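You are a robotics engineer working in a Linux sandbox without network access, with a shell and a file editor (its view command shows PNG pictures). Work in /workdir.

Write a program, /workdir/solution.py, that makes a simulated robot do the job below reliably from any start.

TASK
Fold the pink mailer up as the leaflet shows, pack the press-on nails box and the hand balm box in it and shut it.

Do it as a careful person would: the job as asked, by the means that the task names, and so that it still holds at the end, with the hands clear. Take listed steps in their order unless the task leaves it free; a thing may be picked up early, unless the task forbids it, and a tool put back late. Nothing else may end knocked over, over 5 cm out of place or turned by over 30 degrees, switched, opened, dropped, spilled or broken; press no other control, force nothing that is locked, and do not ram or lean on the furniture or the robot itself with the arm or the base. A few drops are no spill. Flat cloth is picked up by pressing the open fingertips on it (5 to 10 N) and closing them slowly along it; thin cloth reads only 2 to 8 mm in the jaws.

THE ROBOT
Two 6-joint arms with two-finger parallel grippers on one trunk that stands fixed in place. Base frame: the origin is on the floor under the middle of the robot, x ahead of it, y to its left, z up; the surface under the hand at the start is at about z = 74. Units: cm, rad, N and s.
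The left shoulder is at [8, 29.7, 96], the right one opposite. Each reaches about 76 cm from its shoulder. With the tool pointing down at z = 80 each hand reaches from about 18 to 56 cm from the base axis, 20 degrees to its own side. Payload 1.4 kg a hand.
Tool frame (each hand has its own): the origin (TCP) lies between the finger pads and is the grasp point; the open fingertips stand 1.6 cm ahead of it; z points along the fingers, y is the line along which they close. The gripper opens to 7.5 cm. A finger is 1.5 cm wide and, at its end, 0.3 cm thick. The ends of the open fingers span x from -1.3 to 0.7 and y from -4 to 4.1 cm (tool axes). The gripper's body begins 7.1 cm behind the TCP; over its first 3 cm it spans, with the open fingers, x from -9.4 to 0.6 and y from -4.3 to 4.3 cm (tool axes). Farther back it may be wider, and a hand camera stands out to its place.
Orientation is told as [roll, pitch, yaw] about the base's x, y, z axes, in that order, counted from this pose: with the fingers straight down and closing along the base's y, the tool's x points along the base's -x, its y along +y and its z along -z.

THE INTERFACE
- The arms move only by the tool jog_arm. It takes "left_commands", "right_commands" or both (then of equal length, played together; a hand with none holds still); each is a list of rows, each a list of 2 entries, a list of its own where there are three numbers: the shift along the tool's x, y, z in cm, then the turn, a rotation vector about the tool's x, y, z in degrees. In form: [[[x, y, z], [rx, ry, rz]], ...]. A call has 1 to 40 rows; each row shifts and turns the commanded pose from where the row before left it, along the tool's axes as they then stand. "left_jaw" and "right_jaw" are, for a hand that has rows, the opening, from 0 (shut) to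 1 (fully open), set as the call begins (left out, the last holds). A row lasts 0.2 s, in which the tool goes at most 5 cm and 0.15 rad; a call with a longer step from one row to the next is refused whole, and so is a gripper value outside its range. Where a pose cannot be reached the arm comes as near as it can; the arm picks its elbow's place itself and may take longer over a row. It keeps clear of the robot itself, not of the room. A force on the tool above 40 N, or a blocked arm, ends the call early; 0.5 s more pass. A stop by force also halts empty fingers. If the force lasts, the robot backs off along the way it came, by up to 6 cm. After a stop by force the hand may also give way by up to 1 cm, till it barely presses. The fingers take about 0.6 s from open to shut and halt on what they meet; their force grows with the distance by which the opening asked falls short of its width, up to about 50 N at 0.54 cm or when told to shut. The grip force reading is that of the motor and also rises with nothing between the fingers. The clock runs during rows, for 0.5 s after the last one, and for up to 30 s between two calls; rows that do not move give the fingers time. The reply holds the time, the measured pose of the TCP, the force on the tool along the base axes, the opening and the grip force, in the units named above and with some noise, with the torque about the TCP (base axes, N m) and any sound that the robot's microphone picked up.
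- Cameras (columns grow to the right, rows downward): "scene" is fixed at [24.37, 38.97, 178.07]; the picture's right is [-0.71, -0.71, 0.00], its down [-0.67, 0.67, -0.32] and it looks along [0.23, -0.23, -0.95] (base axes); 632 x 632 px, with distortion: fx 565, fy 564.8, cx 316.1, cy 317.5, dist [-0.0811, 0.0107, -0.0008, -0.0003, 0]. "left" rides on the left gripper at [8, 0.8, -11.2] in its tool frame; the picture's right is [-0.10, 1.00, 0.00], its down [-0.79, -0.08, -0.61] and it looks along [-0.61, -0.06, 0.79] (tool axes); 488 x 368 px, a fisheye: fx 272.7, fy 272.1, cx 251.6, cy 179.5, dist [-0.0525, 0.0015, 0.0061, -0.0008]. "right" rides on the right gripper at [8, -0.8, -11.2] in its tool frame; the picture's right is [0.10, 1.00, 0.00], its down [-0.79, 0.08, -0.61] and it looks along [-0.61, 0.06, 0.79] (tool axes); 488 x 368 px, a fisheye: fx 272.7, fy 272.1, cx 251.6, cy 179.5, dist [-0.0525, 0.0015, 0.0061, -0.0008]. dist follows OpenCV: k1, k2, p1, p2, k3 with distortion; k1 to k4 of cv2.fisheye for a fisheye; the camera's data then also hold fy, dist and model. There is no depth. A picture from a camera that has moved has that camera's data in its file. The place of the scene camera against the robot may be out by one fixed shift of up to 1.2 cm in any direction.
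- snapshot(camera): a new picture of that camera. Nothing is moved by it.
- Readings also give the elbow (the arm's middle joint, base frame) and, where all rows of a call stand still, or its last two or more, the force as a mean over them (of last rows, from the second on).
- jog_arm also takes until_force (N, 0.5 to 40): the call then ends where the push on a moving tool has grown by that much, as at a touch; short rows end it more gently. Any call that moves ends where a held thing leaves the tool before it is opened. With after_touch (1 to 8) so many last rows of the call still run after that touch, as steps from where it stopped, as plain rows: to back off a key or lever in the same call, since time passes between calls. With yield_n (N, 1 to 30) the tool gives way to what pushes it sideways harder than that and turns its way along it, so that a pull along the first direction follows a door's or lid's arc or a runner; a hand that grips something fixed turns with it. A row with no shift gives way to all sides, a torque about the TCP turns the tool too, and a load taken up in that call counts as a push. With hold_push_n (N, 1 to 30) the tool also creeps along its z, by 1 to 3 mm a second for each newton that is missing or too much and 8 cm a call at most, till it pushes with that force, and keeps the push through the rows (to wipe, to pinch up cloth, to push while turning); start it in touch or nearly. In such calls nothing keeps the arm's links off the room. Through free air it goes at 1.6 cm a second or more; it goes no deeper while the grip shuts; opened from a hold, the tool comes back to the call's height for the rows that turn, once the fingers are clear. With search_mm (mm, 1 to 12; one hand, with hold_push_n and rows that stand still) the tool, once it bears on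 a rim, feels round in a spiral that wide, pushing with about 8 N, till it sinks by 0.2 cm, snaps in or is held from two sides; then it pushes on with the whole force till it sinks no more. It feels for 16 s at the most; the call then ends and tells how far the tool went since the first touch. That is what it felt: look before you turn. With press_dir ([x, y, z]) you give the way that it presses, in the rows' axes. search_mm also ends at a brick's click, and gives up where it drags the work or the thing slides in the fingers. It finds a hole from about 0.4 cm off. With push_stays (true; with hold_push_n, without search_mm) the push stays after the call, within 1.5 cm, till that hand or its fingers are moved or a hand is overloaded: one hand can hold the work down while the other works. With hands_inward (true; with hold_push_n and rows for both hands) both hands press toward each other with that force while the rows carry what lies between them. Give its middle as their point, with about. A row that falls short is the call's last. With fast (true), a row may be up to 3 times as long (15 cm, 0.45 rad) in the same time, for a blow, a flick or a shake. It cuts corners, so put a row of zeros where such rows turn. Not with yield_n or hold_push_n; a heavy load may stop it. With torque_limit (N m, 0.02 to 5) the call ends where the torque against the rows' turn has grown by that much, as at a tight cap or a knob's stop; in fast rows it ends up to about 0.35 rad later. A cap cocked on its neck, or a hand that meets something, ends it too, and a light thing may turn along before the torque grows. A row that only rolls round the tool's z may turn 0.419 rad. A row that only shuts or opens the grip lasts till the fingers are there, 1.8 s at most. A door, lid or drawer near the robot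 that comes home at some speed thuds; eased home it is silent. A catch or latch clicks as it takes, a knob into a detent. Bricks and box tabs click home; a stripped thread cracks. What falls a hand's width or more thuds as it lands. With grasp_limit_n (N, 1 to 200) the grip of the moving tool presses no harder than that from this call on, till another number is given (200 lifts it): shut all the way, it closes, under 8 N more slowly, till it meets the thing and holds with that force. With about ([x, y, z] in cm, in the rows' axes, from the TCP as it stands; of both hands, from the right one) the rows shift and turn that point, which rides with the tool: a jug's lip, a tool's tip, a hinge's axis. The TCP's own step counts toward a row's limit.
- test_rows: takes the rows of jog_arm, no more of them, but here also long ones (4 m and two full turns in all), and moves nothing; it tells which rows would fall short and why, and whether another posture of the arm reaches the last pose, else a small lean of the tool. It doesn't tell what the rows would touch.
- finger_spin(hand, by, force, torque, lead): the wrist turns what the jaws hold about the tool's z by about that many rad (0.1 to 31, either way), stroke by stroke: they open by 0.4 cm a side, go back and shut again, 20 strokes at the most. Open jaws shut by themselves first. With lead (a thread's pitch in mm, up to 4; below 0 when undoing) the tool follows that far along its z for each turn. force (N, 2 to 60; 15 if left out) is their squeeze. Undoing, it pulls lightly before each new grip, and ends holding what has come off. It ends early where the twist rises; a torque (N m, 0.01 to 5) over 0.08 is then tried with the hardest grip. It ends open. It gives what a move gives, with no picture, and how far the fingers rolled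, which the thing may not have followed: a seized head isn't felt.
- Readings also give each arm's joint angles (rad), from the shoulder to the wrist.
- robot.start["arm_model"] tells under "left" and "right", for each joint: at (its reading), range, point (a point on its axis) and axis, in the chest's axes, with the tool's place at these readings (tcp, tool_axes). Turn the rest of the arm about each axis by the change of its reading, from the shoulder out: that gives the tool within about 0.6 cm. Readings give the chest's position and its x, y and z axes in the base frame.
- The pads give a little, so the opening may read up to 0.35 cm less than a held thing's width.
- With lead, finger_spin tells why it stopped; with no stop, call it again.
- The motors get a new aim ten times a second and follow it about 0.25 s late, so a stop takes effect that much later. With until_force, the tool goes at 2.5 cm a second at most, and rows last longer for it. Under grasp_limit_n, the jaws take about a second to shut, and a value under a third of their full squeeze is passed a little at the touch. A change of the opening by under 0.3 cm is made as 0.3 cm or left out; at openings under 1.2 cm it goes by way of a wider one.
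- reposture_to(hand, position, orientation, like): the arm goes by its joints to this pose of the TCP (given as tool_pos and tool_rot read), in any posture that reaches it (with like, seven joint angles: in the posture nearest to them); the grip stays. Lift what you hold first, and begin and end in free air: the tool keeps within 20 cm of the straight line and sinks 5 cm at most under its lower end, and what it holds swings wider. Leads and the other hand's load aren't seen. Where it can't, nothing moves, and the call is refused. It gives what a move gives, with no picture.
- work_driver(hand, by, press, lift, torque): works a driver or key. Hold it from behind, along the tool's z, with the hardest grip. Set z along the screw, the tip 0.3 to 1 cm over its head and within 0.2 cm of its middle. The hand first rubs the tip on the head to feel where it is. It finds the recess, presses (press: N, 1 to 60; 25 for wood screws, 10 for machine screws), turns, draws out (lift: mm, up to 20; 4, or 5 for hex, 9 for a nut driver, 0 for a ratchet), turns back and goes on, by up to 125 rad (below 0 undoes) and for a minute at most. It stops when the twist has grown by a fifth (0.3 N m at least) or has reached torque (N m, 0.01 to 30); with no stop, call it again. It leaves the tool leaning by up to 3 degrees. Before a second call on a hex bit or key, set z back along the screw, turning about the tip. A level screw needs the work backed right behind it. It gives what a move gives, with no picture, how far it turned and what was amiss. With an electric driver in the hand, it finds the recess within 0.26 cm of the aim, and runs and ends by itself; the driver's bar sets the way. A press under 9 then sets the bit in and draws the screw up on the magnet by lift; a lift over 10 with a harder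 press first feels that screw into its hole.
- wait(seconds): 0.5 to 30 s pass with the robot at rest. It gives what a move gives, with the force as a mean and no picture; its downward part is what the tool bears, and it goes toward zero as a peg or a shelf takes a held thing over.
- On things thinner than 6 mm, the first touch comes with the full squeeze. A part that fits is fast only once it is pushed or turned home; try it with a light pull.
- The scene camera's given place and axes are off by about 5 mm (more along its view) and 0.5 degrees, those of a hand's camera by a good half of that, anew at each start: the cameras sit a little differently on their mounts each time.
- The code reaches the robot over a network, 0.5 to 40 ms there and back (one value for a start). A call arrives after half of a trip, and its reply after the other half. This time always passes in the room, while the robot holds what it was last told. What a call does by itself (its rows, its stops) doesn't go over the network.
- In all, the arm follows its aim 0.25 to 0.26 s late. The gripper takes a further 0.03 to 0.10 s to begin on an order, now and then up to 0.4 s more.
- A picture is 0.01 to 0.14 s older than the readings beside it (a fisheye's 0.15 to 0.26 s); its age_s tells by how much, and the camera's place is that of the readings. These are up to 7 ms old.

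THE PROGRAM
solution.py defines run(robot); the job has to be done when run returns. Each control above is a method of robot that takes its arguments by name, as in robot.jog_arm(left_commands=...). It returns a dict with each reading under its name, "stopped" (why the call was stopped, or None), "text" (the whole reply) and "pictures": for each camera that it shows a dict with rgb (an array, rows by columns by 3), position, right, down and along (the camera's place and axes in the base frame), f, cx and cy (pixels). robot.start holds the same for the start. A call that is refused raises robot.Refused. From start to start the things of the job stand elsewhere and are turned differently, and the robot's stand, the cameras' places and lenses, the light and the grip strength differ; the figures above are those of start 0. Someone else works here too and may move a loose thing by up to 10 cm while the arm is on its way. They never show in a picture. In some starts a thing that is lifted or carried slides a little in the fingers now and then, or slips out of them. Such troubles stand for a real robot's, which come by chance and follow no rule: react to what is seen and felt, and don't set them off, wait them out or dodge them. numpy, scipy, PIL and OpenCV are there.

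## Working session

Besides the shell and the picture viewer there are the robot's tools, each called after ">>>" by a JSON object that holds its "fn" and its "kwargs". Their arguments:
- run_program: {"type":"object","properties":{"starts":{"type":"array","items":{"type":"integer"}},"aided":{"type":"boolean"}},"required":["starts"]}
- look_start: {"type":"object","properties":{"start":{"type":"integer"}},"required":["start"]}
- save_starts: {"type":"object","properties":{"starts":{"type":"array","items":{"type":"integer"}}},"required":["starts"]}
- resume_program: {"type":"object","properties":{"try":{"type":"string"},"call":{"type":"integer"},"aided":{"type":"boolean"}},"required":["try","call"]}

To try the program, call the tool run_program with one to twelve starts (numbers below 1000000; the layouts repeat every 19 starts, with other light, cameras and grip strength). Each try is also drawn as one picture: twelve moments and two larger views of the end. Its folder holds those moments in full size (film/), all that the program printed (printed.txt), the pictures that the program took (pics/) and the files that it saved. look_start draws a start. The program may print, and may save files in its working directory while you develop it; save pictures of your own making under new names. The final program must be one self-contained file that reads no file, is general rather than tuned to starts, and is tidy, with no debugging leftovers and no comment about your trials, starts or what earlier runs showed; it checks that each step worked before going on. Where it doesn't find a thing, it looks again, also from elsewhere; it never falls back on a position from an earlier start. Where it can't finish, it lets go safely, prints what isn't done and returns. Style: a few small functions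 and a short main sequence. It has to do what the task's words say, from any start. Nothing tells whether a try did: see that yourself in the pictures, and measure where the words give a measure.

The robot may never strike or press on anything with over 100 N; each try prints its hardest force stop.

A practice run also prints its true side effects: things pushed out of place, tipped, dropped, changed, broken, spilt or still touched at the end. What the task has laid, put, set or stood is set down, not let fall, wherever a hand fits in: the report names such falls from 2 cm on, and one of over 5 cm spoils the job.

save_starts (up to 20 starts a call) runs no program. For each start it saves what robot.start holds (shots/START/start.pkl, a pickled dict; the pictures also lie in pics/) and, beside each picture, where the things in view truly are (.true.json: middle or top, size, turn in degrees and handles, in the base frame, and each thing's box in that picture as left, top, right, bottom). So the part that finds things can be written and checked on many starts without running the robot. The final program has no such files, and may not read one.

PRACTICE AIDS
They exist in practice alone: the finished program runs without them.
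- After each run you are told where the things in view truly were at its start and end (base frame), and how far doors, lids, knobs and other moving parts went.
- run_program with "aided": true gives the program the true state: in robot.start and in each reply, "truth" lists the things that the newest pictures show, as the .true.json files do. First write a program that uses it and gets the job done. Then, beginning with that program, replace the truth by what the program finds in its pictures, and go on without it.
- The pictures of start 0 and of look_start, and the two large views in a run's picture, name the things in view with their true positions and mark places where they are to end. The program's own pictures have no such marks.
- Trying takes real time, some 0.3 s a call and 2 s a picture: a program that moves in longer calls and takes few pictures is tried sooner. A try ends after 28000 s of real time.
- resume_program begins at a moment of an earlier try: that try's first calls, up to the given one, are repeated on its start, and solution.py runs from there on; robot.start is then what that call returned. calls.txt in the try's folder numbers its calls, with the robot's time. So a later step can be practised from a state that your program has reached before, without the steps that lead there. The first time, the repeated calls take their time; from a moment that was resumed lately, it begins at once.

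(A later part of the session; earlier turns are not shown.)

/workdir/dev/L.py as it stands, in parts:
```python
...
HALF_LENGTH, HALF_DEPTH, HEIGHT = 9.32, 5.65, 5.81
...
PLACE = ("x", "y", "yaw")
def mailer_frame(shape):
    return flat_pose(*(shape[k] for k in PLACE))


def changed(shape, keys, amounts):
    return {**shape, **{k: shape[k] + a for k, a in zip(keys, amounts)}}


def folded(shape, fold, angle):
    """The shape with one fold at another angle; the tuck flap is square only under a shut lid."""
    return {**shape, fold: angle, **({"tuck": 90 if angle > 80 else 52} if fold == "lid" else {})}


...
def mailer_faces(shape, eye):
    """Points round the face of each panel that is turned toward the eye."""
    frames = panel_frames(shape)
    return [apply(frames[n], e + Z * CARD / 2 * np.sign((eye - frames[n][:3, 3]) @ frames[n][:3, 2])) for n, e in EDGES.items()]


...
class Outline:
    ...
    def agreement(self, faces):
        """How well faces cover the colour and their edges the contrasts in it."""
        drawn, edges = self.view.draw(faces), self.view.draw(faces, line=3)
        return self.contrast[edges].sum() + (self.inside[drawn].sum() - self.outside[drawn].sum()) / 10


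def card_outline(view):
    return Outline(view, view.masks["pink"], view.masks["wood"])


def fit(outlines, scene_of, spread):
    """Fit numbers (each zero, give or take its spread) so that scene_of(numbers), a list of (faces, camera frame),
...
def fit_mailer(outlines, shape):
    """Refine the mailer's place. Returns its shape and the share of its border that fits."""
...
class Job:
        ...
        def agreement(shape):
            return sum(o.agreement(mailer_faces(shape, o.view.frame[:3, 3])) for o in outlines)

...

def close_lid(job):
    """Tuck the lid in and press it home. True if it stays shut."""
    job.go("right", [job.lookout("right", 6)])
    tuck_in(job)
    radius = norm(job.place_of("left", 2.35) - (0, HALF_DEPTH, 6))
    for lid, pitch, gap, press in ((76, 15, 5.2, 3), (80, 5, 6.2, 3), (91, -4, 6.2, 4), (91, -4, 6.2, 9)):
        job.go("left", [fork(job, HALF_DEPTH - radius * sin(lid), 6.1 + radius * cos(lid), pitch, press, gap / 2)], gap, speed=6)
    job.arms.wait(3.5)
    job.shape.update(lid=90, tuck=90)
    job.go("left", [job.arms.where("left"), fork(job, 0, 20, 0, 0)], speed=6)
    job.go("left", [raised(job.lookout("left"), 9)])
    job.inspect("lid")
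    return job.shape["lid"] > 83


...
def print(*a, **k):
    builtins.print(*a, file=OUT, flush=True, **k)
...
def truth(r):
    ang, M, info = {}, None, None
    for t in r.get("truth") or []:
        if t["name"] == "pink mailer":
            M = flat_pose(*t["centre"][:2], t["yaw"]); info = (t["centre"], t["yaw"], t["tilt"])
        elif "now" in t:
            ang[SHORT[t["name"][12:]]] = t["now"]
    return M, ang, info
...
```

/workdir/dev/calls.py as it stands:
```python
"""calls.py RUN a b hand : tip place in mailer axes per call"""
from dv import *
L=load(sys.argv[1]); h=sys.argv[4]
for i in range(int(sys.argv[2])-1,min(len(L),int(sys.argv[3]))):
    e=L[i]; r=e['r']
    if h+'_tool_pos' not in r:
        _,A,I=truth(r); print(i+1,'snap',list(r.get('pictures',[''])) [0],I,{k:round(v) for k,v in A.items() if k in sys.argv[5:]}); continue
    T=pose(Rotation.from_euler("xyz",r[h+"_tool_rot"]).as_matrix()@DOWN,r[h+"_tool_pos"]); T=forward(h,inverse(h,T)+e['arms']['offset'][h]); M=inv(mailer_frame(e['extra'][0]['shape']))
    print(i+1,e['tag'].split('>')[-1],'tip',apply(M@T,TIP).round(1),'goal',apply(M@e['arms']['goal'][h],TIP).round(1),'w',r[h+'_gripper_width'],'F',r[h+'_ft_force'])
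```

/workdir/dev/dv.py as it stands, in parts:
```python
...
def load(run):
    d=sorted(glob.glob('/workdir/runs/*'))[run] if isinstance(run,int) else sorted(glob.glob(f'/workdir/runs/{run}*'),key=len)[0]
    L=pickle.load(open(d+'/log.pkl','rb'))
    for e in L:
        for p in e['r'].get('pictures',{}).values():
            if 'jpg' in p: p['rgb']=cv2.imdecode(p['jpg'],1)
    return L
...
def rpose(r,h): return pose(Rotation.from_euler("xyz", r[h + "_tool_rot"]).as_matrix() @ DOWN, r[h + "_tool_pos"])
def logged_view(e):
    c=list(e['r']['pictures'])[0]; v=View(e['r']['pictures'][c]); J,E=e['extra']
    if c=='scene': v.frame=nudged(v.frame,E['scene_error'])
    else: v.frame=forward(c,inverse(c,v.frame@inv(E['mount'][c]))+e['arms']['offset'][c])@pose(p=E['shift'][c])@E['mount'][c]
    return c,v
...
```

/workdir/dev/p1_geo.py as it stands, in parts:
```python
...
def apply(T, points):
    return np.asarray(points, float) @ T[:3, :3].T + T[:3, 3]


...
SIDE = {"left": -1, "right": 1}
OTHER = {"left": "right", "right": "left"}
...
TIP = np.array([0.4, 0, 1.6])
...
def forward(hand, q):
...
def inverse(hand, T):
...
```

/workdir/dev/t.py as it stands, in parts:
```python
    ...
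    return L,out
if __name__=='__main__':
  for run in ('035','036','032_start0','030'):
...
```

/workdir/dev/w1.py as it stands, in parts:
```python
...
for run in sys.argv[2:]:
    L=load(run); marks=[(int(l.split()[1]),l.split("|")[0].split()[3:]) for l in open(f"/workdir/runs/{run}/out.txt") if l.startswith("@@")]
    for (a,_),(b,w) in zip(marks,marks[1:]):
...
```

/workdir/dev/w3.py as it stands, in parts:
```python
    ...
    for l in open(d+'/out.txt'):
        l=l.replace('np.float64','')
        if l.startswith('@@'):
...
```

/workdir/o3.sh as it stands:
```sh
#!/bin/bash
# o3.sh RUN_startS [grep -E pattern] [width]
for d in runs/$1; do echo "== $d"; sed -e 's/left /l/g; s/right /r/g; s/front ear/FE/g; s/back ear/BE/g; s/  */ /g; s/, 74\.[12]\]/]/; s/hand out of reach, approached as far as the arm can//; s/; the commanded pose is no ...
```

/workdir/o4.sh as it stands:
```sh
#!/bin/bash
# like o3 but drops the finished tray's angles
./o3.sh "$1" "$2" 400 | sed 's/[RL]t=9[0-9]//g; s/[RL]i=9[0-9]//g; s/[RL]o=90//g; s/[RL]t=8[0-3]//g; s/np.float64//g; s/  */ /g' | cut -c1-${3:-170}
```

```bash
cd /workdir; for s in 11 8 18; do ./o4.sh 066_start$s . 130 | awk '/ok bend_tuck/{p=1} p' | sed -n '1p;5,14p;17p'; done
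```

```text
@@ 644 t=703.5 ok bend_tuck | est 36.8 13.2 -87.7 B=89 | true ([36.0, 13.0], -88.0, 0) F=90 B=90 lid=1 Lw=101 Rw=100 T=48
 . 652 l [-0.2 0.8 17.4] w5.95 T=70 lid=12 B=91 
 . 654 l [-0.2 -1.3 15.8] w5.98 T=80 lid=24 
 . 656 l [-0.2 -3.1 13.1] w5.24 lid=44 T=85 (36.3, 13.0, 74.1, -87.0, 0)
 . 658 l [-0.2 -3. 13.2] w4.84 T=89 
 . 660 l [-0. -6. 5.6] w4.77 T=59 lid=86 (36.4, 13.0, 74.1, -87.0, 0)
 . 662 l [-0.1 -6.8 6.4] w5.15 T=53 lid=80 (36.5, 13.0, 74.1, -87.0, 0)
 . 664 l [-0.2 -7.5 6.6] w6.17 lid=82 (36.6, 13.0, 74.1, -87.0, 0)
 . 666 l [-0.2 -7.6 7. ] w6.14 T=44 lid=86 
 . 668 l [-0.3 -7.6 7. ] w6.14 T=40 
 . 671 l [ 0.1 -2.7 20.4] w6.17 T=44 lid=53 (36.7, 13.0, 74.1, -87.0, 0)
 . 680 r [21.1 -8.3 11.3] w7.5 
@@ 539 t=606.5 ok bend_tuck | est 35.2 14.8 -87.9 B=89 | true ([36.4, 14.5], -88.0, 0) F=90 B=89 lid=-1 Lw=100 Rw=100 T=53
 . 547 l [-0.2 0.4 17.2] w6.0 T=75 lid=9 
 . 549 l [-0.2 -1. 15.4] w6.0 T=91 lid=18 
 . 551 l [-0.2 -2. 12.5] w5.25 T=116 lid=32 
 . 553 l [-0.2 -1.8 12.8] w4.9 lid=30 
 . 555 l [-0.1 -4.5 5.4] w4.65 T=112 lid=80 (36.8, 14.4, 74.1, -88.0, 0)
 . 557 l [-0.3 -5.1 6. ] w5.2 T=99 lid=78 (36.6, 14.4, 74.1, -88.0, 0)
 . 559 l [-0.3 -6.2 6.4] w6.22 T=97 lid=81 
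 . 561 l [-0.3 -6.3 6.2] w6.22 lid=92 T=88 
 . 563 l [-0.4 -6.4 6.2] w6.2 
 . 566 l [ 0.2 -2.9 20.2] w6.2 
 . 575 r [20.4 -8.3 11.4] w7.5 
@@ 587 t=689.2 ok bend_tuck | est 35.0 15.4 -89.0 B=89 | true ([36.2, 15.2], -90.0, 0) F=90 B=90 Lw=100 Rw=100 T=54
 . 595 l [-0.4 1. 17.4] w6.01 T=70 lid=9 B=91 
 . 597 l [-0.4 -0.7 15.8] w6.01 T=85 lid=18 
 . 599 l [-0.5 -2.2 12.7] w5.26 T=112 lid=34 
 . 601 l [-0.6 -1.7 13.1] w4.79 T=116 lid=30 
 . 603 l [-0.5 -4.8 5.8] w4.72 T=111 lid=81 (36.5, 15.2, 74.1, -90.0, 0)
 . 605 l [-0.5 -5.5 6.4] w5.22 T=98 lid=78 F=89 (36.3, 15.2, 74.1, -90.0, 0)
 . 607 l [-0.5 -6.4 6.9] w6.23 
 . 609 l [-0.5 -6.6 6.6] w6.19 lid=92 T=88 
 . 611 l [-0.6 -6.8 6.5] w6.19 
 . 614 l [ 0.1 -2.5 20.5] w6.19 
 . 623 r [20.9 -8.4 11. ] w7.49 
```

```bash
cd /workdir; ./o4.sh '066_start*' 'close_lid' 140; cd dev; cat > vis4.py <<'E'
from dv import *
import L as LL
def marks(run,pat): return [int(l.split()[1]) for l in open(f"/workdir/runs/{run}/out.txt") if l.startswith("@@") and re.search(pat,l.split("|")[0])]
def fit_keys(O,shape,keys,spread):
    def scene_of(n):
        t=changed(shape,keys,n); return [(mailer_faces(t,o.view.frame[:3,3]),o.view.frame) for o in O]
    n,m=fit(O,scene_of,spread); return changed(shape,keys,n),(m<3).sum()/max(len(m),60)
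def tr(L,n):
    A={}
    for e in L[n-3:n]: A.update(truth(e['r'])[1])
    return A
if __name__=="__main__":
  ims=[]
  for run in sys.argv[1:]:
    L=load(run)
    for n in marks(run,"bend_tuck"):
        O=[card_outline(logged_view(e)[1]) for e in L[n-3:n]]; sh=dict(L[n-1]['extra'][0]['shape'],tuck=52,back=90); A=tr(L,n)
        s,q=fit_keys(O,sh,PLACE+("lid",),[1,1,4,5]); s2,q2=fit_keys(O,sh,PLACE+("lid","tuck"),[1,1,4,5,5])
        print(run,n,"true",A['B'],A['lid'],A['T'],"fit lid %.1f x %.2f q %.2f | lid %.1f T %.1f"%(s['lid'],s['x']-sh['x'],q,s2['lid'],s2['tuck']))
    for n in marks(run,"close_lid"):
        V=[logged_view(e)[1] for e in L[n-3:n]]; O=[card_outline(v) for v in V]; sh=L[n-4]['extra'][0]['shape']; A=tr(L,n); out=[]
        for a in (90,75,53,20):
            s,q=fit_mailer(O,folded(sh,"lid",a)); out.append(f"{a}: q{q:.2f} dx{s['x']-sh['x']:.1f} ag{sum(o.agreement(mailer_faces(s,o.view.frame[:3,3])) for o in O):.0f}")
        print("   close",n,A.get('lid'),*out)
E
python3 vis4.py 066_start8 066_start11 066_start15 066_start16 066_start18 064_start1
```

```text
== runs/066_start11
@@ 678 t=732.6 FAIL close_lid | est 37.4 13.2 -86.4 T=52 B=89 | true ([36.7, 13.0], -87.0, 0) F=91 B=91 lid=53 Lw=101 Rw=100 T=44
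@@ 712 t=765.0 FAIL close_lid | est 36.1 12.6 -88.1 T=52 | true ([35.4, 12.3], -88.0, 0) F=91 lid=53 Lw=101 Rw=100 T=42
@@ 746 t=796.5 FAIL close_lid | est 34.6 12.0 -86.7 T=52 | true ([33.8, 11.8], -87.0, 0) F=91 lid=54 Lw=101 Rw=100 T=42
== runs/066_start13
== runs/066_start15
@@ 580 t=660.8 ok close_lid | est 35.3 14.9 -90.2 B=89 | true ([36.5, 14.8], -91.0, 0) F=89 B=91 lid=91 Lw=100 Rw=101 T=88
== runs/066_start16
@@ 602 t=703.5 FAIL close_lid | est 35.7 15.3 -88.3 lid=81 B=89 | true None F=90 B=91 lid=92 Lw=100 Rw=100 T=88
@@ 636 t=735.7 ok close_lid | est 34.3 14.7 -86.5 B=89 | true None F=89 B=91 lid=91 Lw=100 T=88
== runs/066_start18
@@ 621 t=718.5 FAIL close_lid | est 35.1 15.5 -89.3 lid=81 B=89 | true ([36.3, 15.2], -90.0, 0) F=89 B=91 lid=92 Lw=100 Rw=100 T=88
@@ 655 t=749.8 FAIL close_lid | est 34.0 14.7 -88.7 lid=81 B=89 | true ([35.2, 14.5], -89.0, 0) F=89 B=91 lid=91 T=88
@@ 689 t=781.5 FAIL close_lid | est 32.9 13.7 -87.2 lid=81 B=89 | true ([34.0, 13.5], -88.0, 0) F=89 B=91 lid=91
== runs/066_start5
== runs/066_start6
== runs/066_start8
@@ 573 t=635.6 FAIL close_lid | est 35.5 14.7 -88.1 lid=81 B=89 | true None F=89 B=91 lid=92 Lw=100 Rw=100 T=88
@@ 607 t=667.6 ok close_lid | est 34.5 13.9 -88.9 B=89 | true None F=89 B=91 lid=91
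066_start8 539 true 89.0 -1.3 53.4 fit lid -3.5 x 0.09 q 0.92 | lid -3.5 T 55.1
   close 573 91.5 90: q0.88 dx0.3 ag5584 75: q0.68 dx0.2 ag5551 53: q0.69 dx0.4 ag5298 20: q0.54 dx0.3 ag5144
   close 607 91.2 90: q0.89 dx-1.0 ag5708 75: q0.72 dx-1.1 ag5525 53: q0.75 dx-1.0 ag5483 20: q0.59 dx-1.0 ag5141
066_start11 644 true 89.9 1.1 47.8 fit lid 1.4 x -0.00 q 0.96 | lid 1.6 T 50.4
   close 678 53.0 90: q0.79 dx0.6 ag6276 75: q0.63 dx0.6 ag6196 53: q0.97 dx0.6 ag6510 20: q0.69 dx0.6 ag5823
   close 712 53.4 90: q0.86 dx-1.2 ag6592 75: q0.70 dx-1.3 ag6438 53: q0.95 dx-1.2 ag6637 20: q0.73 dx-1.2 ag6020
   close 746 53.6 90: q0.77 dx-1.4 ag6521 75: q0.64 dx-1.5 ag6416 53: q0.87 dx-1.5 ag6586 20: q0.64 dx-1.4 ag5992
066_start15 546 true 90.1 -5.2 56.7 fit lid -5.3 x 0.04 q 0.84 | lid -5.4 T 53.8
   close 580 91.1 90: q0.83 dx0.8 ag5686 75: q0.63 dx0.8 ag5641 53: q0.69 dx0.9 ag5313 20: q0.72 dx0.8 ag5139
066_start16 568 true 89.5 0.9 54.3 fit lid 0.8 x -0.03 q 0.94 | lid 0.8 T 52.8
   close 602 91.5 90: q0.98 dx-0.1 ag6071 75: q0.79 dx-0.2 ag5876 53: q0.77 dx-0.1 ag5749 20: q0.64 dx-0.1 ag5550
   close 636 91.3 90: q0.97 dx-1.4 ag6163 75: q0.79 dx-1.5 ag5850 53: q0.75 dx-1.4 ag5848 20: q0.67 dx-1.4 ag5551
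066_start18 587 true 89.5 -0.0 54.5 fit lid -0.4 x -0.00 q 0.96 | lid -0.4 T 53.0
   close 621 91.5 90: q1.00 dx0.1 ag5535 75: q0.80 dx0.1 ag5514 53: q0.91 dx0.2 ag5315 20: q0.85 dx0.1 ag5066
   close 655 91.2 90: q1.00 dx-1.1 ag5833 75: q0.82 dx-1.1 ag5707 53: q0.94 dx-1.1 ag5625 20: q0.87 dx-1.1 ag5130
   close 689 91.2 90: q1.00 dx-1.1 ag5860 75: q0.82 dx-1.1 ag5710 53: q0.94 dx-1.1 ag5656 20: q0.88 dx-1.1 ag5145
064_start1 497 true 89.0 -4.7 50.9 fit lid -7.1 x 0.02 q 0.97 | lid -7.2 T 53.8
   close 517 13.1 90: q0.64 dx-0.3 ag6279 75: q0.58 dx-0.3 ag6351 53: q0.60 dx-0.3 ag6515 20: q0.90 dx-0.3 ag7824
   close 541 40.0 90: q0.76 dx2.9 ag6570 75: q0.68 dx2.8 ag6445 53: q0.70 dx2.9 ag7014 20: q0.80 dx2.9 ag7026
   close 561 40.0 90: q0.75 dx-2.4 ag6566 75: q0.60 dx-2.4 ag6096 53: q0.86 dx-2.4 ag6253 20: q0.80 dx-2.4 ag6167
   close 581 48.8 90: q0.82 dx-2.6 ag6509 75: q0.62 dx-2.7 ag6291 53: q0.93 dx-2.7 ag6923 20: q0.73 dx-2.6 ag5635
```

```bash
cd /workdir
./o3.sh 066_start13 . 150 | awk '/ok fold_side l/{p=1} p' | sed 's/np.float64//g' | head -14; ./o3.sh 066_start6 . 170 | awk '/ok hold_side/{p=1} p' | sed 's/np.float64//g' | head -30; cd dev; python3 calls.py 066_start6 302 318 left Lo Lt Li B F | cut -c1-150
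```

```text
@@ 314 t=398.9 ok fold_side l | est 38.5 20.3 -88.0 Li=90 Lt=90 RB=102 B=89 | true ([38.6, 19.9], -87.0, 0) F=89 B=86 Lo=90 Lt=80 Ri=11 Li=100 RF=92 L
@@ 325 t=408.3 ok carry l | est 38.0 22.9 -88.8 Li=90 Lt=90 B=89 | true ([37.8, 23.0], -88.0, 0) F=89 B=86 Lo=90 Lt=80 Ri=11 Li=100 LF=90 LB=90
!! call 352 None [('r', "row 1 (row 1: the arm can't take that pose from this posture; short by 0.0 cm and 0.052 rad)")]
 SOUND at call 354 heard: click, click
 . 356 r [ 8.3 -0.4 2.3] w0.92 Ri=100 Ro=90 Rt=80 RF=90 RB=90 (37.9, 23.3, 74.2, -88.0, 0)
 . 358 r [ 8.3 -0.6 2. ] w0.92 B=89 (37.9, 23.3, 74.1, -88.0, 0)
 . 360 r [ 8.4 -0.7 1.9] w0.92 
 . 362 r [ 8.5 -0.8 1.6] w0.95 
 . 364 r [ 8.5 -1.1 0.2] w0.95 Ri=98 Rt=83 
 . 366 r [ 8.2 -0.7 0.6] w0.92 (37.9, 23.3, 74.2, -88.0, 0)
 . 368 r [ 7.7 -0.6 0.6] w2.02 
 . 370 r [ 7.7 -0.4 2.4] w2.02 
 . 372 r [ 8.3 -0.4 2.4] w0.85 
 . 374 r [ 8.3 -0.4 2.3] w0.92 
@@ 267 t=336.3 ok hold_side r| est 35.5 9.8 -85.1 LB=102 B=90 | true ([35.7, 10.7], -84.0, 0) F=92 B=90 Ri=12 Li=13 LF=100 RB=100 LB=89
@@ 278 t=345.6 ok carry r | est 38.3 9.9 -87.7 RF=99 RB=102 B=90 | true ([39.0, 10.6], -87.0, 0) F=92 B=90 Ri=12 Li=13 RF=89 RB=89
 . 306 l [-9.2 -0.8 1.3] w0.9 Lo=90 Li=115 LF=90 RF=91 Lt=65 RB=91 LB=90 B=90 (39.0, 10.4, 74.1, -86.0, 0)
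 . 308 l [-9.1 -1.1 1.2] w0.92 
 . 310 l [-9.1 -1.1 0.9] w0.94 
 . 312 l [-9.2 -1.4 0.4] w0.94 (38.9, 10.4, 74.1, -86.0, 0)
 . 314 l [-9.2 -1.5 0.3] w0.92 
 . 316 l [-9.2 -1. 0.5] w0.92 
 . 318 l [-9.5 -0.7 0.7] w2.02 Li=111 Lt=60 (39.0, 10.4, 74.1, -86.0, 0)
 . 320 l [-9.4 -0.6 1.1] w2.02 
 . 322 l [-9. -0.6 1.1] w0.83 Li=118 (39.0, 10.3, 74.2, -85.0, 0)
 . 324 l [-9.1 -0.6 1.1] w0.9 (39.0, 10.3, 74.1, -85.0, 0)
 . 326 l [-9.1 -0.8 1. ] w0.92 
 . 328 l [-9.1 -0.9 0.9] w0.9 
 . 330 l [-9. -1.3 0.4] w0.92 (38.9, 10.3, 74.1, -85.0, 0)
 . 332 l [-9. -1.4 0.3] w0.92 
 . 334 l [-9. -0.8 0.5] w0.92 
 . 336 l [-9.3 -0.8 0.7] w2.02 Li=114 Lt=58 
 . 338 l [-9.2 -0.6 1.5] w2.02 Lt=56 (39.0, 10.3, 74.1, -85.0, 0)
 . 340 l [-8.9 -0.6 1.5] w0.83 Li=120 Lt=59 (39.0, 10.2, 74.2, -85.0, 0)
 . 342 l [-9. -0.6 1.5] w0.88 
 . 344 l [-8.9 -0.8 1.3] w0.9 (38.9, 10.2, 74.1, -85.0, 0)
 . 346 l [-8.9 -1. 1. ] w0.94 
 . 348 l [-9. -1.2 0.7] w0.92 Li=119 Lt=61 
 . 350 l [-9. -1.3 0.3] w0.92 
 . 352 l [-8.9 -0.8 0.6] w0.9 
 . 354 l [-9.4 -0.8 0.6] w2.02 Li=114 Lt=58 
 . 356 l [-9.3 -0.6 1.3] w2.02 Lt=56 
 . 358 l [-8.9 -0.7 1.3] w0.83 Li=121 Lt=58 (39.0, 10.2, 74.2, -85.0, 0)
 . 360 l [-8.9 -0.6 1.4] w0.88 
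302 wait tip [-7.7 -0.4  2.4] goal [-8.6 -1.6  2. ] w 3.28 F [-0.4, -0.1, 3.0]
303 wrapped tip [-7.7 -0.8  1.4] goal [-8.6 -1.8  1. ] w 3.28 F [-4.3, 0.8, 1.4]
304 pinch tip [-8.6 -0.9  1.2] goal [-8.6 -1.8  1. ] w 0.83 F [-2.6, 1.5, 3.0]
305 wrapped tip [-8.7 -0.8  1.3] goal [-8.6 -0.9  1.2] w 0.9 F [-5.0, 1.8, 3.8]
306 snap left ([39.0, 10.4, 74.1], -86.0, 0) {'Lo': 90, 'Li': 115, 'Lt': 65, 'F': 92, 'B': 90}
307 wrapped tip [-8.6 -1.1  1.2] goal [-9.8 -3.9 -0.5] w 0.92 F [0.4, -0.4, 11.7]
308 snap left ([39.0, 10.4, 74.1], -86.0, 0) {'Lo': 90, 'Li': 115, 'Lt': 65, 'F': 92, 'B': 90}
309 wrapped tip [-8.6 -1.1  0.9] goal [-10.3  -5.2  -1.1] w 0.94 F [1.8, -0.4, 12.2]
310 snap left ([39.0, 10.4, 74.1], -86.0, 0) {'Lo': 90, 'Li': 115, 'Lt': 65, 'F': 92, 'B': 90}
311 wrapped tip [-8.8 -1.3  0.4] goal [-10.8  -6.5  -1.7] w 0.94 F [0.0, 0.2, 15.4]
312 snap left ([38.9, 10.4, 74.1], -86.0, 0) {'Lo': 90, 'Li': 115, 'Lt': 65, 'F': 92, 'B': 90}
313 wrapped tip [-8.8 -1.5  0.3] goal [-11.4  -7.9  -2.2] w 0.92 F [1.6, 0.2, 16.9]
314 snap left ([38.9, 10.4, 74.1], -86.0, 0) {'Lo': 90, 'Li': 115, 'Lt': 65, 'F': 92, 'B': 90}
315 release tip [-8.7 -1.   0.5] goal [-8.8 -1.5  0.3] w 0.92 F [-3.6, 1.4, 0.2]
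316 snap left ([38.9, 10.4, 74.1], -86.0, 0) {'Lo': 90, 'Li': 115, 'Lt': 65, 'F': 92, 'B': 90}
317 release tip [-8.4 -0.7  0.7] goal [-8.8 -1.5  0.3] w 2.02 F [0.6, -0.5, 0.4]
318 snap left ([39.0, 10.4, 74.1], -86.0, 0) {'Lo': 90, 'Li': 111, 'Lt': 60, 'F': 92, 'B': 90}
```

```bash
cd /workdir/dev; cat > w4.py <<'E'
"""w4.py runs: outer tip during roll_side (out, z) per call, angles at the next snapshot"""
from dv import *
for run in sys.argv[1:]:
    L=pickle.load(open(f'/workdir/runs/{run}/log.pkl','rb')); out=[]; k=0
    marks=[(int(l.split()[1]),l.split("|")[0].split()[3:]) for l in open(f"/workdir/runs/{run}/out.txt") if l.startswith("@@")]
    for i,e in enumerate(L):
        r=e['r']
        if 'roll_side' in e['tag'] and 'travel' not in e['tag'] and e['name']=='jog_arm':
            h=OTHER[[w for n,w in marks if n<=i and w[1]=='carry'][-1][2]]; s=SIDE[h]
            T=inv(mailer_frame(e['extra'][0]['shape']))@forward(h,inverse(h,rpose(r,h))+e['arms']['offset'][h]); g=r[h+'_gripper_width']
            P=sorted((apply(T,TIP+k*g/2*Y) for k in (-1,1)),key=lambda p:-s*p[0])
            out.append(f"{s*P[0][0]-HALF_LENGTH:.1f},{P[0][2]:.1f}/{np.degrees(np.arctan2(-s*T[0,2],-T[2,2])):.0f}"+(f"w{g}" if g<3.1 else ""))
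        elif out and 'roll_side' not in e['tag']:
            A=next((truth(x['r'])[1] for x in L[i:i+4] if x['name']=='snapshot'),{}); c=h[0].upper()
            click=next((j for j in range(-3,30) if i+j<len(L) and 'click' in L[i+j]['r'].get('text','')),None)
            print(run[-7:],h[0],*out[1:],'|',A.get(c+'t'),A.get(c+'i'),'click',click); out=[]
E
python3 w4.py 066_start{5,6,8,11,13,15,16,18} 064_start1; python3 calls.py 066_start15 535 539 left | cut -c1-140;  python3 calls.py 066_start16 556 561 left | cut -c1-140; python3 calls.py 066_start15 405 413 right | cut -c1-140
```

```text
_start5 l 0.5,5.2/49 0.4,5.7/34 -1.0,5.7/21 -1.1,4.9/3 -0.4,2.9/2 -0.4,1.5/2 -0.8,1.4/1w0.86 | 75.0 105.2 click 2
_start5 r 0.6,5.0/49 -0.3,5.6/36 -0.4,5.3/20 -0.5,4.8/2 -0.1,3.1/1 -0.2,1.9/2 -0.6,1.8/1w0.85 | 70.0 110.0 click 2
_start6 l -0.2,5.3/50 -0.2,5.5/36 -0.3,5.2/19 -0.4,5.0/1 0.0,2.5/1 0.0,1.3/1 -0.3,1.2/-1w0.83 | 64.9 114.9 click None
_start8 l 0.1,5.2/50 -0.4,5.5/36 -0.6,5.4/20 -0.7,4.8/2 -0.2,2.9/1 -0.1,1.7/2 -0.6,1.7/0w0.85 | 76.5 103.8 click 4
_start8 r 0.4,5.0/49 -0.5,5.6/37 -0.9,5.3/20 -0.9,4.7/2 -0.5,3.1/2 -0.5,1.9/2 -0.8,1.9/1w0.85 | 74.5 105.7 click 4
start11 l -0.3,5.6/52 -0.4,5.5/37 -0.4,5.3/20 -0.5,4.8/2 -0.0,2.7/1 -0.1,1.6/2 -0.5,1.7/0w0.84 | 70.1 109.9 click 4
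start11 r 0.3,5.1/49 -0.8,5.7/37 -0.7,5.3/19 -0.7,4.6/1 -0.4,3.1/1 -0.3,1.9/2 -0.7,1.9/0w0.84 | 69.1 110.9 click 4
start13 l 0.1,5.2/50 -0.4,5.2/36 -0.6,5.0/20 -0.6,4.7/2 0.0,2.4/1 0.1,1.3/1 -0.5,1.4/0w0.85 | 75.1 105.1 click 2
start13 r 0.4,5.1/49 -0.4,5.3/36 -0.4,5.1/19 -0.3,4.8/1 0.0,3.2/1 0.0,2.1/1 -0.3,2.1/1w1.88 0.8,2.3/0 -0.2,2.3/-0w0.85 | 80.5 99.9 click -1
start15 l 0.4,5.3/49 -0.0,5.3/36 -0.5,5.3/20 -0.7,4.9/3 -0.1,2.8/2 0.0,1.7/2 -0.5,1.7/1w0.86 | 76.6 103.6 click 4
start15 r 0.3,5.0/50 -0.8,5.6/37 -0.9,5.2/20 -0.9,4.7/2 -0.5,3.2/2 -0.5,1.9/2 -0.9,1.9/1w0.86 | 74.2 106.0 click 2
start16 l 0.1,5.2/50 -0.4,5.4/36 -0.9,5.3/21 -0.9,4.6/3 -0.1,2.5/2 -0.1,1.4/2 -0.8,1.5/1w0.87 | 75.6 104.6 click 2
start16 r 0.7,5.0/49 -0.6,5.8/37 -0.8,5.2/20 -0.8,4.8/2 -0.3,3.0/2 -0.4,1.6/2 -0.8,1.7/1w0.84 | 73.7 106.5 click 4
start18 l -0.1,5.7/50 -0.3,5.7/36 -0.5,5.5/19 -0.6,4.9/2 -0.0,3.0/1 0.1,1.7/2 -0.5,1.7/0w0.83 | 68.9 111.1 click 8
start18 r 0.6,5.0/49 -0.8,5.9/37 -0.8,5.5/20 -0.8,5.1/2 -0.2,3.3/1 -0.2,1.5/2 -0.6,1.5/0w0.83 | 68.9 111.1 click 4
535 wrapped tip [-2.6 -6.4  3.1] goal [-4.5 -8.5  1.7] w 0.26 F [1.1, 0.6, 13.1]
536 wait tip [-2.6 -6.4  3.1] goal [-4.5 -8.5  1.7] w 0.26 F [-0.5, 0.7, 14.2]
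537 wrapped tip [-2.6 -6.4  3.2] goal [-4.5 -8.5  1.7] w 0.26 F [-1.7, 0.0, 8.5]
538 wrapped tip [-2.5 -6.1  3.3] goal [-4.5 -8.5  1.7] w 0.26 F [-0.4, 0.1, 1.1]
539 wrapped tip [-2.5 -6.1  3.3] goal [-2.5 -6.1  3.3] w 0.26 F [0.9, 0.1, 6.0]
556 wrapped tip [-2.7 -6.   3. ] goal [-4.5 -8.3  1.6] w 0.27 F [-0.1, -0.6, 14.3]
557 wrapped tip [-2.6 -5.7  3. ] goal [-4.5 -8.3  1.6] w 0.27 F [-1.1, 0.5, 12.4]
558 wait tip [-2.6 -5.7  3. ] goal [-4.5 -8.3  1.6] w 0.27 F [-0.4, 0.8, 14.2]
559 wrapped tip [-2.7 -5.6  3.2] goal [-4.5 -8.3  1.6] w 0.27 F [-3.8, -1.1, 9.8]
560 wrapped tip [-2.6 -5.4  3.2] goal [-4.5 -8.3  1.6] w 0.27 F [0.0, -0.2, 0.4]
561 wrapped tip [-2.5 -5.5  3.1] goal [-2.6 -5.4  3.2] w 0.27 F [0.5, 0.7, 5.3]
405 travel tip [22.6 -5.5 11.2] goal [23.  -5.5 11. ] w 7.46 F [3.4, 4.0, 1.3]
406 travel tip [22.7 -5.6 11.1] goal [23.  -5.5 11. ] w 7.46 F [2.2, 2.8, 0.3]
407 snap scene ([35.3, 14.9, 74.1], -89.0, 0) {}
408 snap right ([35.3, 14.9, 74.1], -89.0, 0) {}
409 travel tip [36.1 -8.2 13.6] goal [ 59.8 -13.8  18. ] w 7.46 F [2.1, 1.6, 1.1]
410 travel tip [36.  -8.2 13.7] goal [ 59.8 -13.8  18. ] w 7.46 F [-0.8, 1.4, 0.1]
411 travel tip [36.4 -8.1 13.9] goal [ 59.8 -13.8  18. ] w 7.46 F [1.4, 2.5, 0.9]
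412 travel tip [36.4 -8.1 13.9] goal [ 59.8 -13.8  18. ] w 7.46 F [-0.2, 0.4, -0.3]
413 snap scene ([35.3, 14.9, 74.1], -89.0, 0) {}
```

```bash
cd /workdir/dev; python3 - <<'E'
from dv import *
L=pickle.load(open('/workdir/runs/066_start15/log.pkl','rb'))
for i in (536,537):
    r=L[i]['r']; print(i+1,r['time_s'],r['stopped'],r['right_ft_force'],r['right_wrist_torque'],r['left_wrist_torque'],r['right_gripper_width'],np.degrees(r['left_joint angles']).round(),r['left_tool_pos'])
L=pickle.load(open('/workdir/runs/066_start16/log.pkl','rb'))
for i in (558,559):
    r=L[i]['r']; print(i+1,r['time_s'],r['stopped'],r['right_ft_force'],r['right_wrist_torque'],r['left_wrist_torque'],r['right_gripper_width'],np.degrees(r['left_joint angles']).round())
L=pickle.load(open('/workdir/runs/066_start6/log.pkl','rb'))
print(*[f"{e['r']['left_finger_force']:.0f}N/{e['r']['left_ft_force'][2]:.0f}/{e['r']['left_tool_pos'][2]-75.4:.1f}" for e in L[303:396] if 'left_tool_pos' in e['r']])
E
python3 calls.py 066_start15 533 541 right | cut -c1-140; python3 calls.py 066_start16 559 563 right | cut -c1-140
```

```text
537 621.9 None [0.6, 0.5, 0.1] [0.61, -0.66, 0.03] [-0.45, -0.82, -0.06] 0.23 [ 18.   8.   0. 146.  11.  61. -67.] [29.4, 17.55, 79.09]
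538 622.6 stopped in row 1 (left hand): the force on the tool passed its limit at 40 N (the readings are from after the stop); the commanded pose is now the measured one [-1.1, -1.0, 1.4] [-0.05, 0.05, -0.03] [0.01, -0.12, 0.0] 3.04 [ 18.   8.   0. 146.  11.  61. -67.] [29.67, 17.5, 79.23]
559 666.3 None [3.4, 1.5, -1.4] [0.65, -0.75, 0.0] [-0.28, -0.73, -0.16] 0.23 [ 16.  10.   0. 144.  13.  60. -69.]
560 667.0 stopped in row 1 (left hand): the force on the tool passed its limit at 40 N (the readings are from after the stop); the commanded pose is now the measured one [0.2, -0.4, 1.5] [-0.07, 0.11, -0.01] [0.24, -0.01, -0.08] 3.04 [ 16.  10.   0. 144.  12.  60. -69.]
54N/3/1.2 9N/4/1.2 10N/12/1.1 11N/12/0.8 10N/15/0.3 10N/17/0.3 9N/0/0.5 0N/0/0.6 0N/-2/1.0 54N/0/1.1 9N/2/1.0 10N/9/0.9 10N/11/0.8 5N/11/0.3 5N/17/0.2 5N/-4/0.5 1N/-1/0.6 0N/-3/1.4 54N/1/1.4 10N/0/1.5 10N/12/1.2 11N/13/0.9 11N/12/0.6 10N/14/0.3 9N/1/0.5 1N/-1/0.5 0N/-3/1.3 54N/0/1.3 14N/0/1.3 14N/12/1.1 14N/15/1.1 12N/14/0.6 11N/16/0.2 11N/-0/0.5 1N/-1/0.5 0N/-4/1.3 54N/0/1.3 6N/0/1.3 7N/10/1.0 6N/9/0.7 7N/10/0.3 7N/16/0.3 6N/-0/0.5 0N/-1/0.6 0N/-1/1.3 54N/0/1.4 54N/-1/1.4 0N/-2/1.5
533 wrapped tip [ 5.   6.2 19.5] goal [ 5.2  6.  19.6] w 6.01 F [-2.0, -1.7, -0.2]
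534 wrapped tip [ 4.9  6.2 19.6] goal [ 5.2  6.  19.6] w 0.2 F [-2.8, -1.7, 0.8]
535 wrapped tip [ 5.   8.2 16.7] goal [ 5.2  8.1 16.5] w 0.2 F [-5.2, -3.0, 4.7]
536 wait tip [ 5.   8.2 16.7] goal [ 5.2  8.1 16.5] w 0.2 F [-5.3, -4.2, 3.7]
537 wrapped tip [ 4.9  5.  18.7] goal [ 5.2  4.5 18.7] w 0.23 F [0.6, 0.5, 0.1]
538 wrapped tip [ 5.   4.9 19.1] goal [14.5  1.7 21.3] w 3.04 F [-1.1, -1.0, 1.4]
539 wrapped tip [ 5.   4.9 19.1] goal [ 5.   4.9 19.1] w 3.04 F [-0.3, 0.0, 1.3]
540 wrapped tip [ 5.   4.9 19.1] goal [ 5.   4.9 19.1] w 3.04 F [-0.9, -0.9, 1.5]
541 travel tip [ 5.   4.9 19.1] goal [ 5.   4.9 19.1] w 3.04 F [0.0, -0.3, 1.9]
559 wrapped tip [ 5.1  4.8 18.8] goal [ 5.2  4.5 18.7] w 0.23 F [3.4, 1.5, -1.4]
560 wrapped tip [ 5.1  4.7 19.5] goal [14.5  1.7 21.3] w 3.04 F [0.2, -0.4, 1.5]
561 wrapped tip [ 5.1  4.7 19.5] goal [ 5.1  4.7 19.5] w 3.04 F [-0.3, -0.1, 1.4]
562 wrapped tip [ 5.1  4.7 19.5] goal [ 5.1  4.7 19.5] w 3.04 F [0.4, -0.3, 0.8]
563 travel tip [ 5.1  4.7 19.5] goal [ 5.1  4.7 19.5] w 3.04 F [-0.3, -0.5, 2.0]
```

```bash
cd /workdir; for d in runs/06[356]_start*; do echo -n "${d:5}: "; grep "nip_edge front" $d/out.txt | sed -E 's/^@@ [0-9]+ t=[0-9.]+ (ok|FAIL).*true[^)]*\) ?(F=-?[0-9]+)?.*/\1 \2;/' | tr '\n' ' '; echo; done | sed 's/FAIL/x/g; s/F=//g; s/_start/./' | paste -sd' ' | fold -w 200; cd dev; python3 calls.py 066_start18 103 107 left F | cut -c1-130;  python3 calls.py 066_start18 116 120 left F| cut -c1-130
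```

```text
063.0: x 5; ok 5;  063.1: x 2; x 14; ok 14;  063.21: x ; x 9; ok 9;  063.36: x 16; ok 16;  063.4: x 3; x 6; ok 6;  063.6: x ; x 4; ok 4;  063.7: x 5; ok 5;  063.9: x 5; ok 5;  065.11: x 6; ok 6;  065.
12: x 10; ok 10;  065.13: x 16; ok 16;  065.15: x 12; ok 12;  065.16: x 7; x 20; ok 20;  065.18: x 4; x 16; ok 16;  065.5: x 10; ok 10;  065.8: x 6; ok 6;  066.11: x 10; ok 10;  066.13: x 5; ok 5;  06
6.15: x 10; ok 10;  066.16: x ; x 4; x 16; ok 16;  066.18: x ; x ; x 3; x 4; ok 4;  066.5: x ; x 4; x 15; ok 15;  066.6: x ; x 5; ok 5;  066.8: x 6; ok 6; 
103 snap left ([37.0, 15.0, 74.2], -93.0, 0) {'F': 0}
104 wrapped tip [-3.  -8.4  0.1] goal [ -3.8 -10.5  -1.3] w 7.49 F [-1.4, 0.6, 22.6]
105 wrapped tip [-3.  -6.1  1.1] goal [-2.2 -4.2 -2.8] w 3.49 F [1.7, -0.4, 14.9]
106 wrapped tip [-2.9 -7.8  5. ] goal [-2.9 -7.9  5.1] w 7.49 F [4.2, -1.4, -1.3]
107 inspect tip [-2.9 -7.8  8.4] goal [-2.9 -7.8  8.5] w 7.49 F [-1.2, 1.7, -1.9]
116 snap left ([36.9, 15.0, 74.1], -92.0, 0) {'F': 0}
117 wrapped tip [-3.  -8.3  0.1] goal [ -3.8 -10.5  -1.3] w 7.45 F [-2.2, 0.4, 21.4]
118 wrapped tip [-3.2 -6.4  1.4] goal [-2.2 -4.2 -2.8] w 4.46 F [1.0, 1.0, 16.1]
119 wrapped tip [-3.  -7.8  5.1] goal [-2.9 -7.9  5.1] w 7.45 F [4.4, -1.1, -1.5]
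120 inspect tip [-3.1 -7.6  8.7] goal [-3.  -7.8  8.5] w 7.45 F [-0.7, 0.5, -3.1]
```

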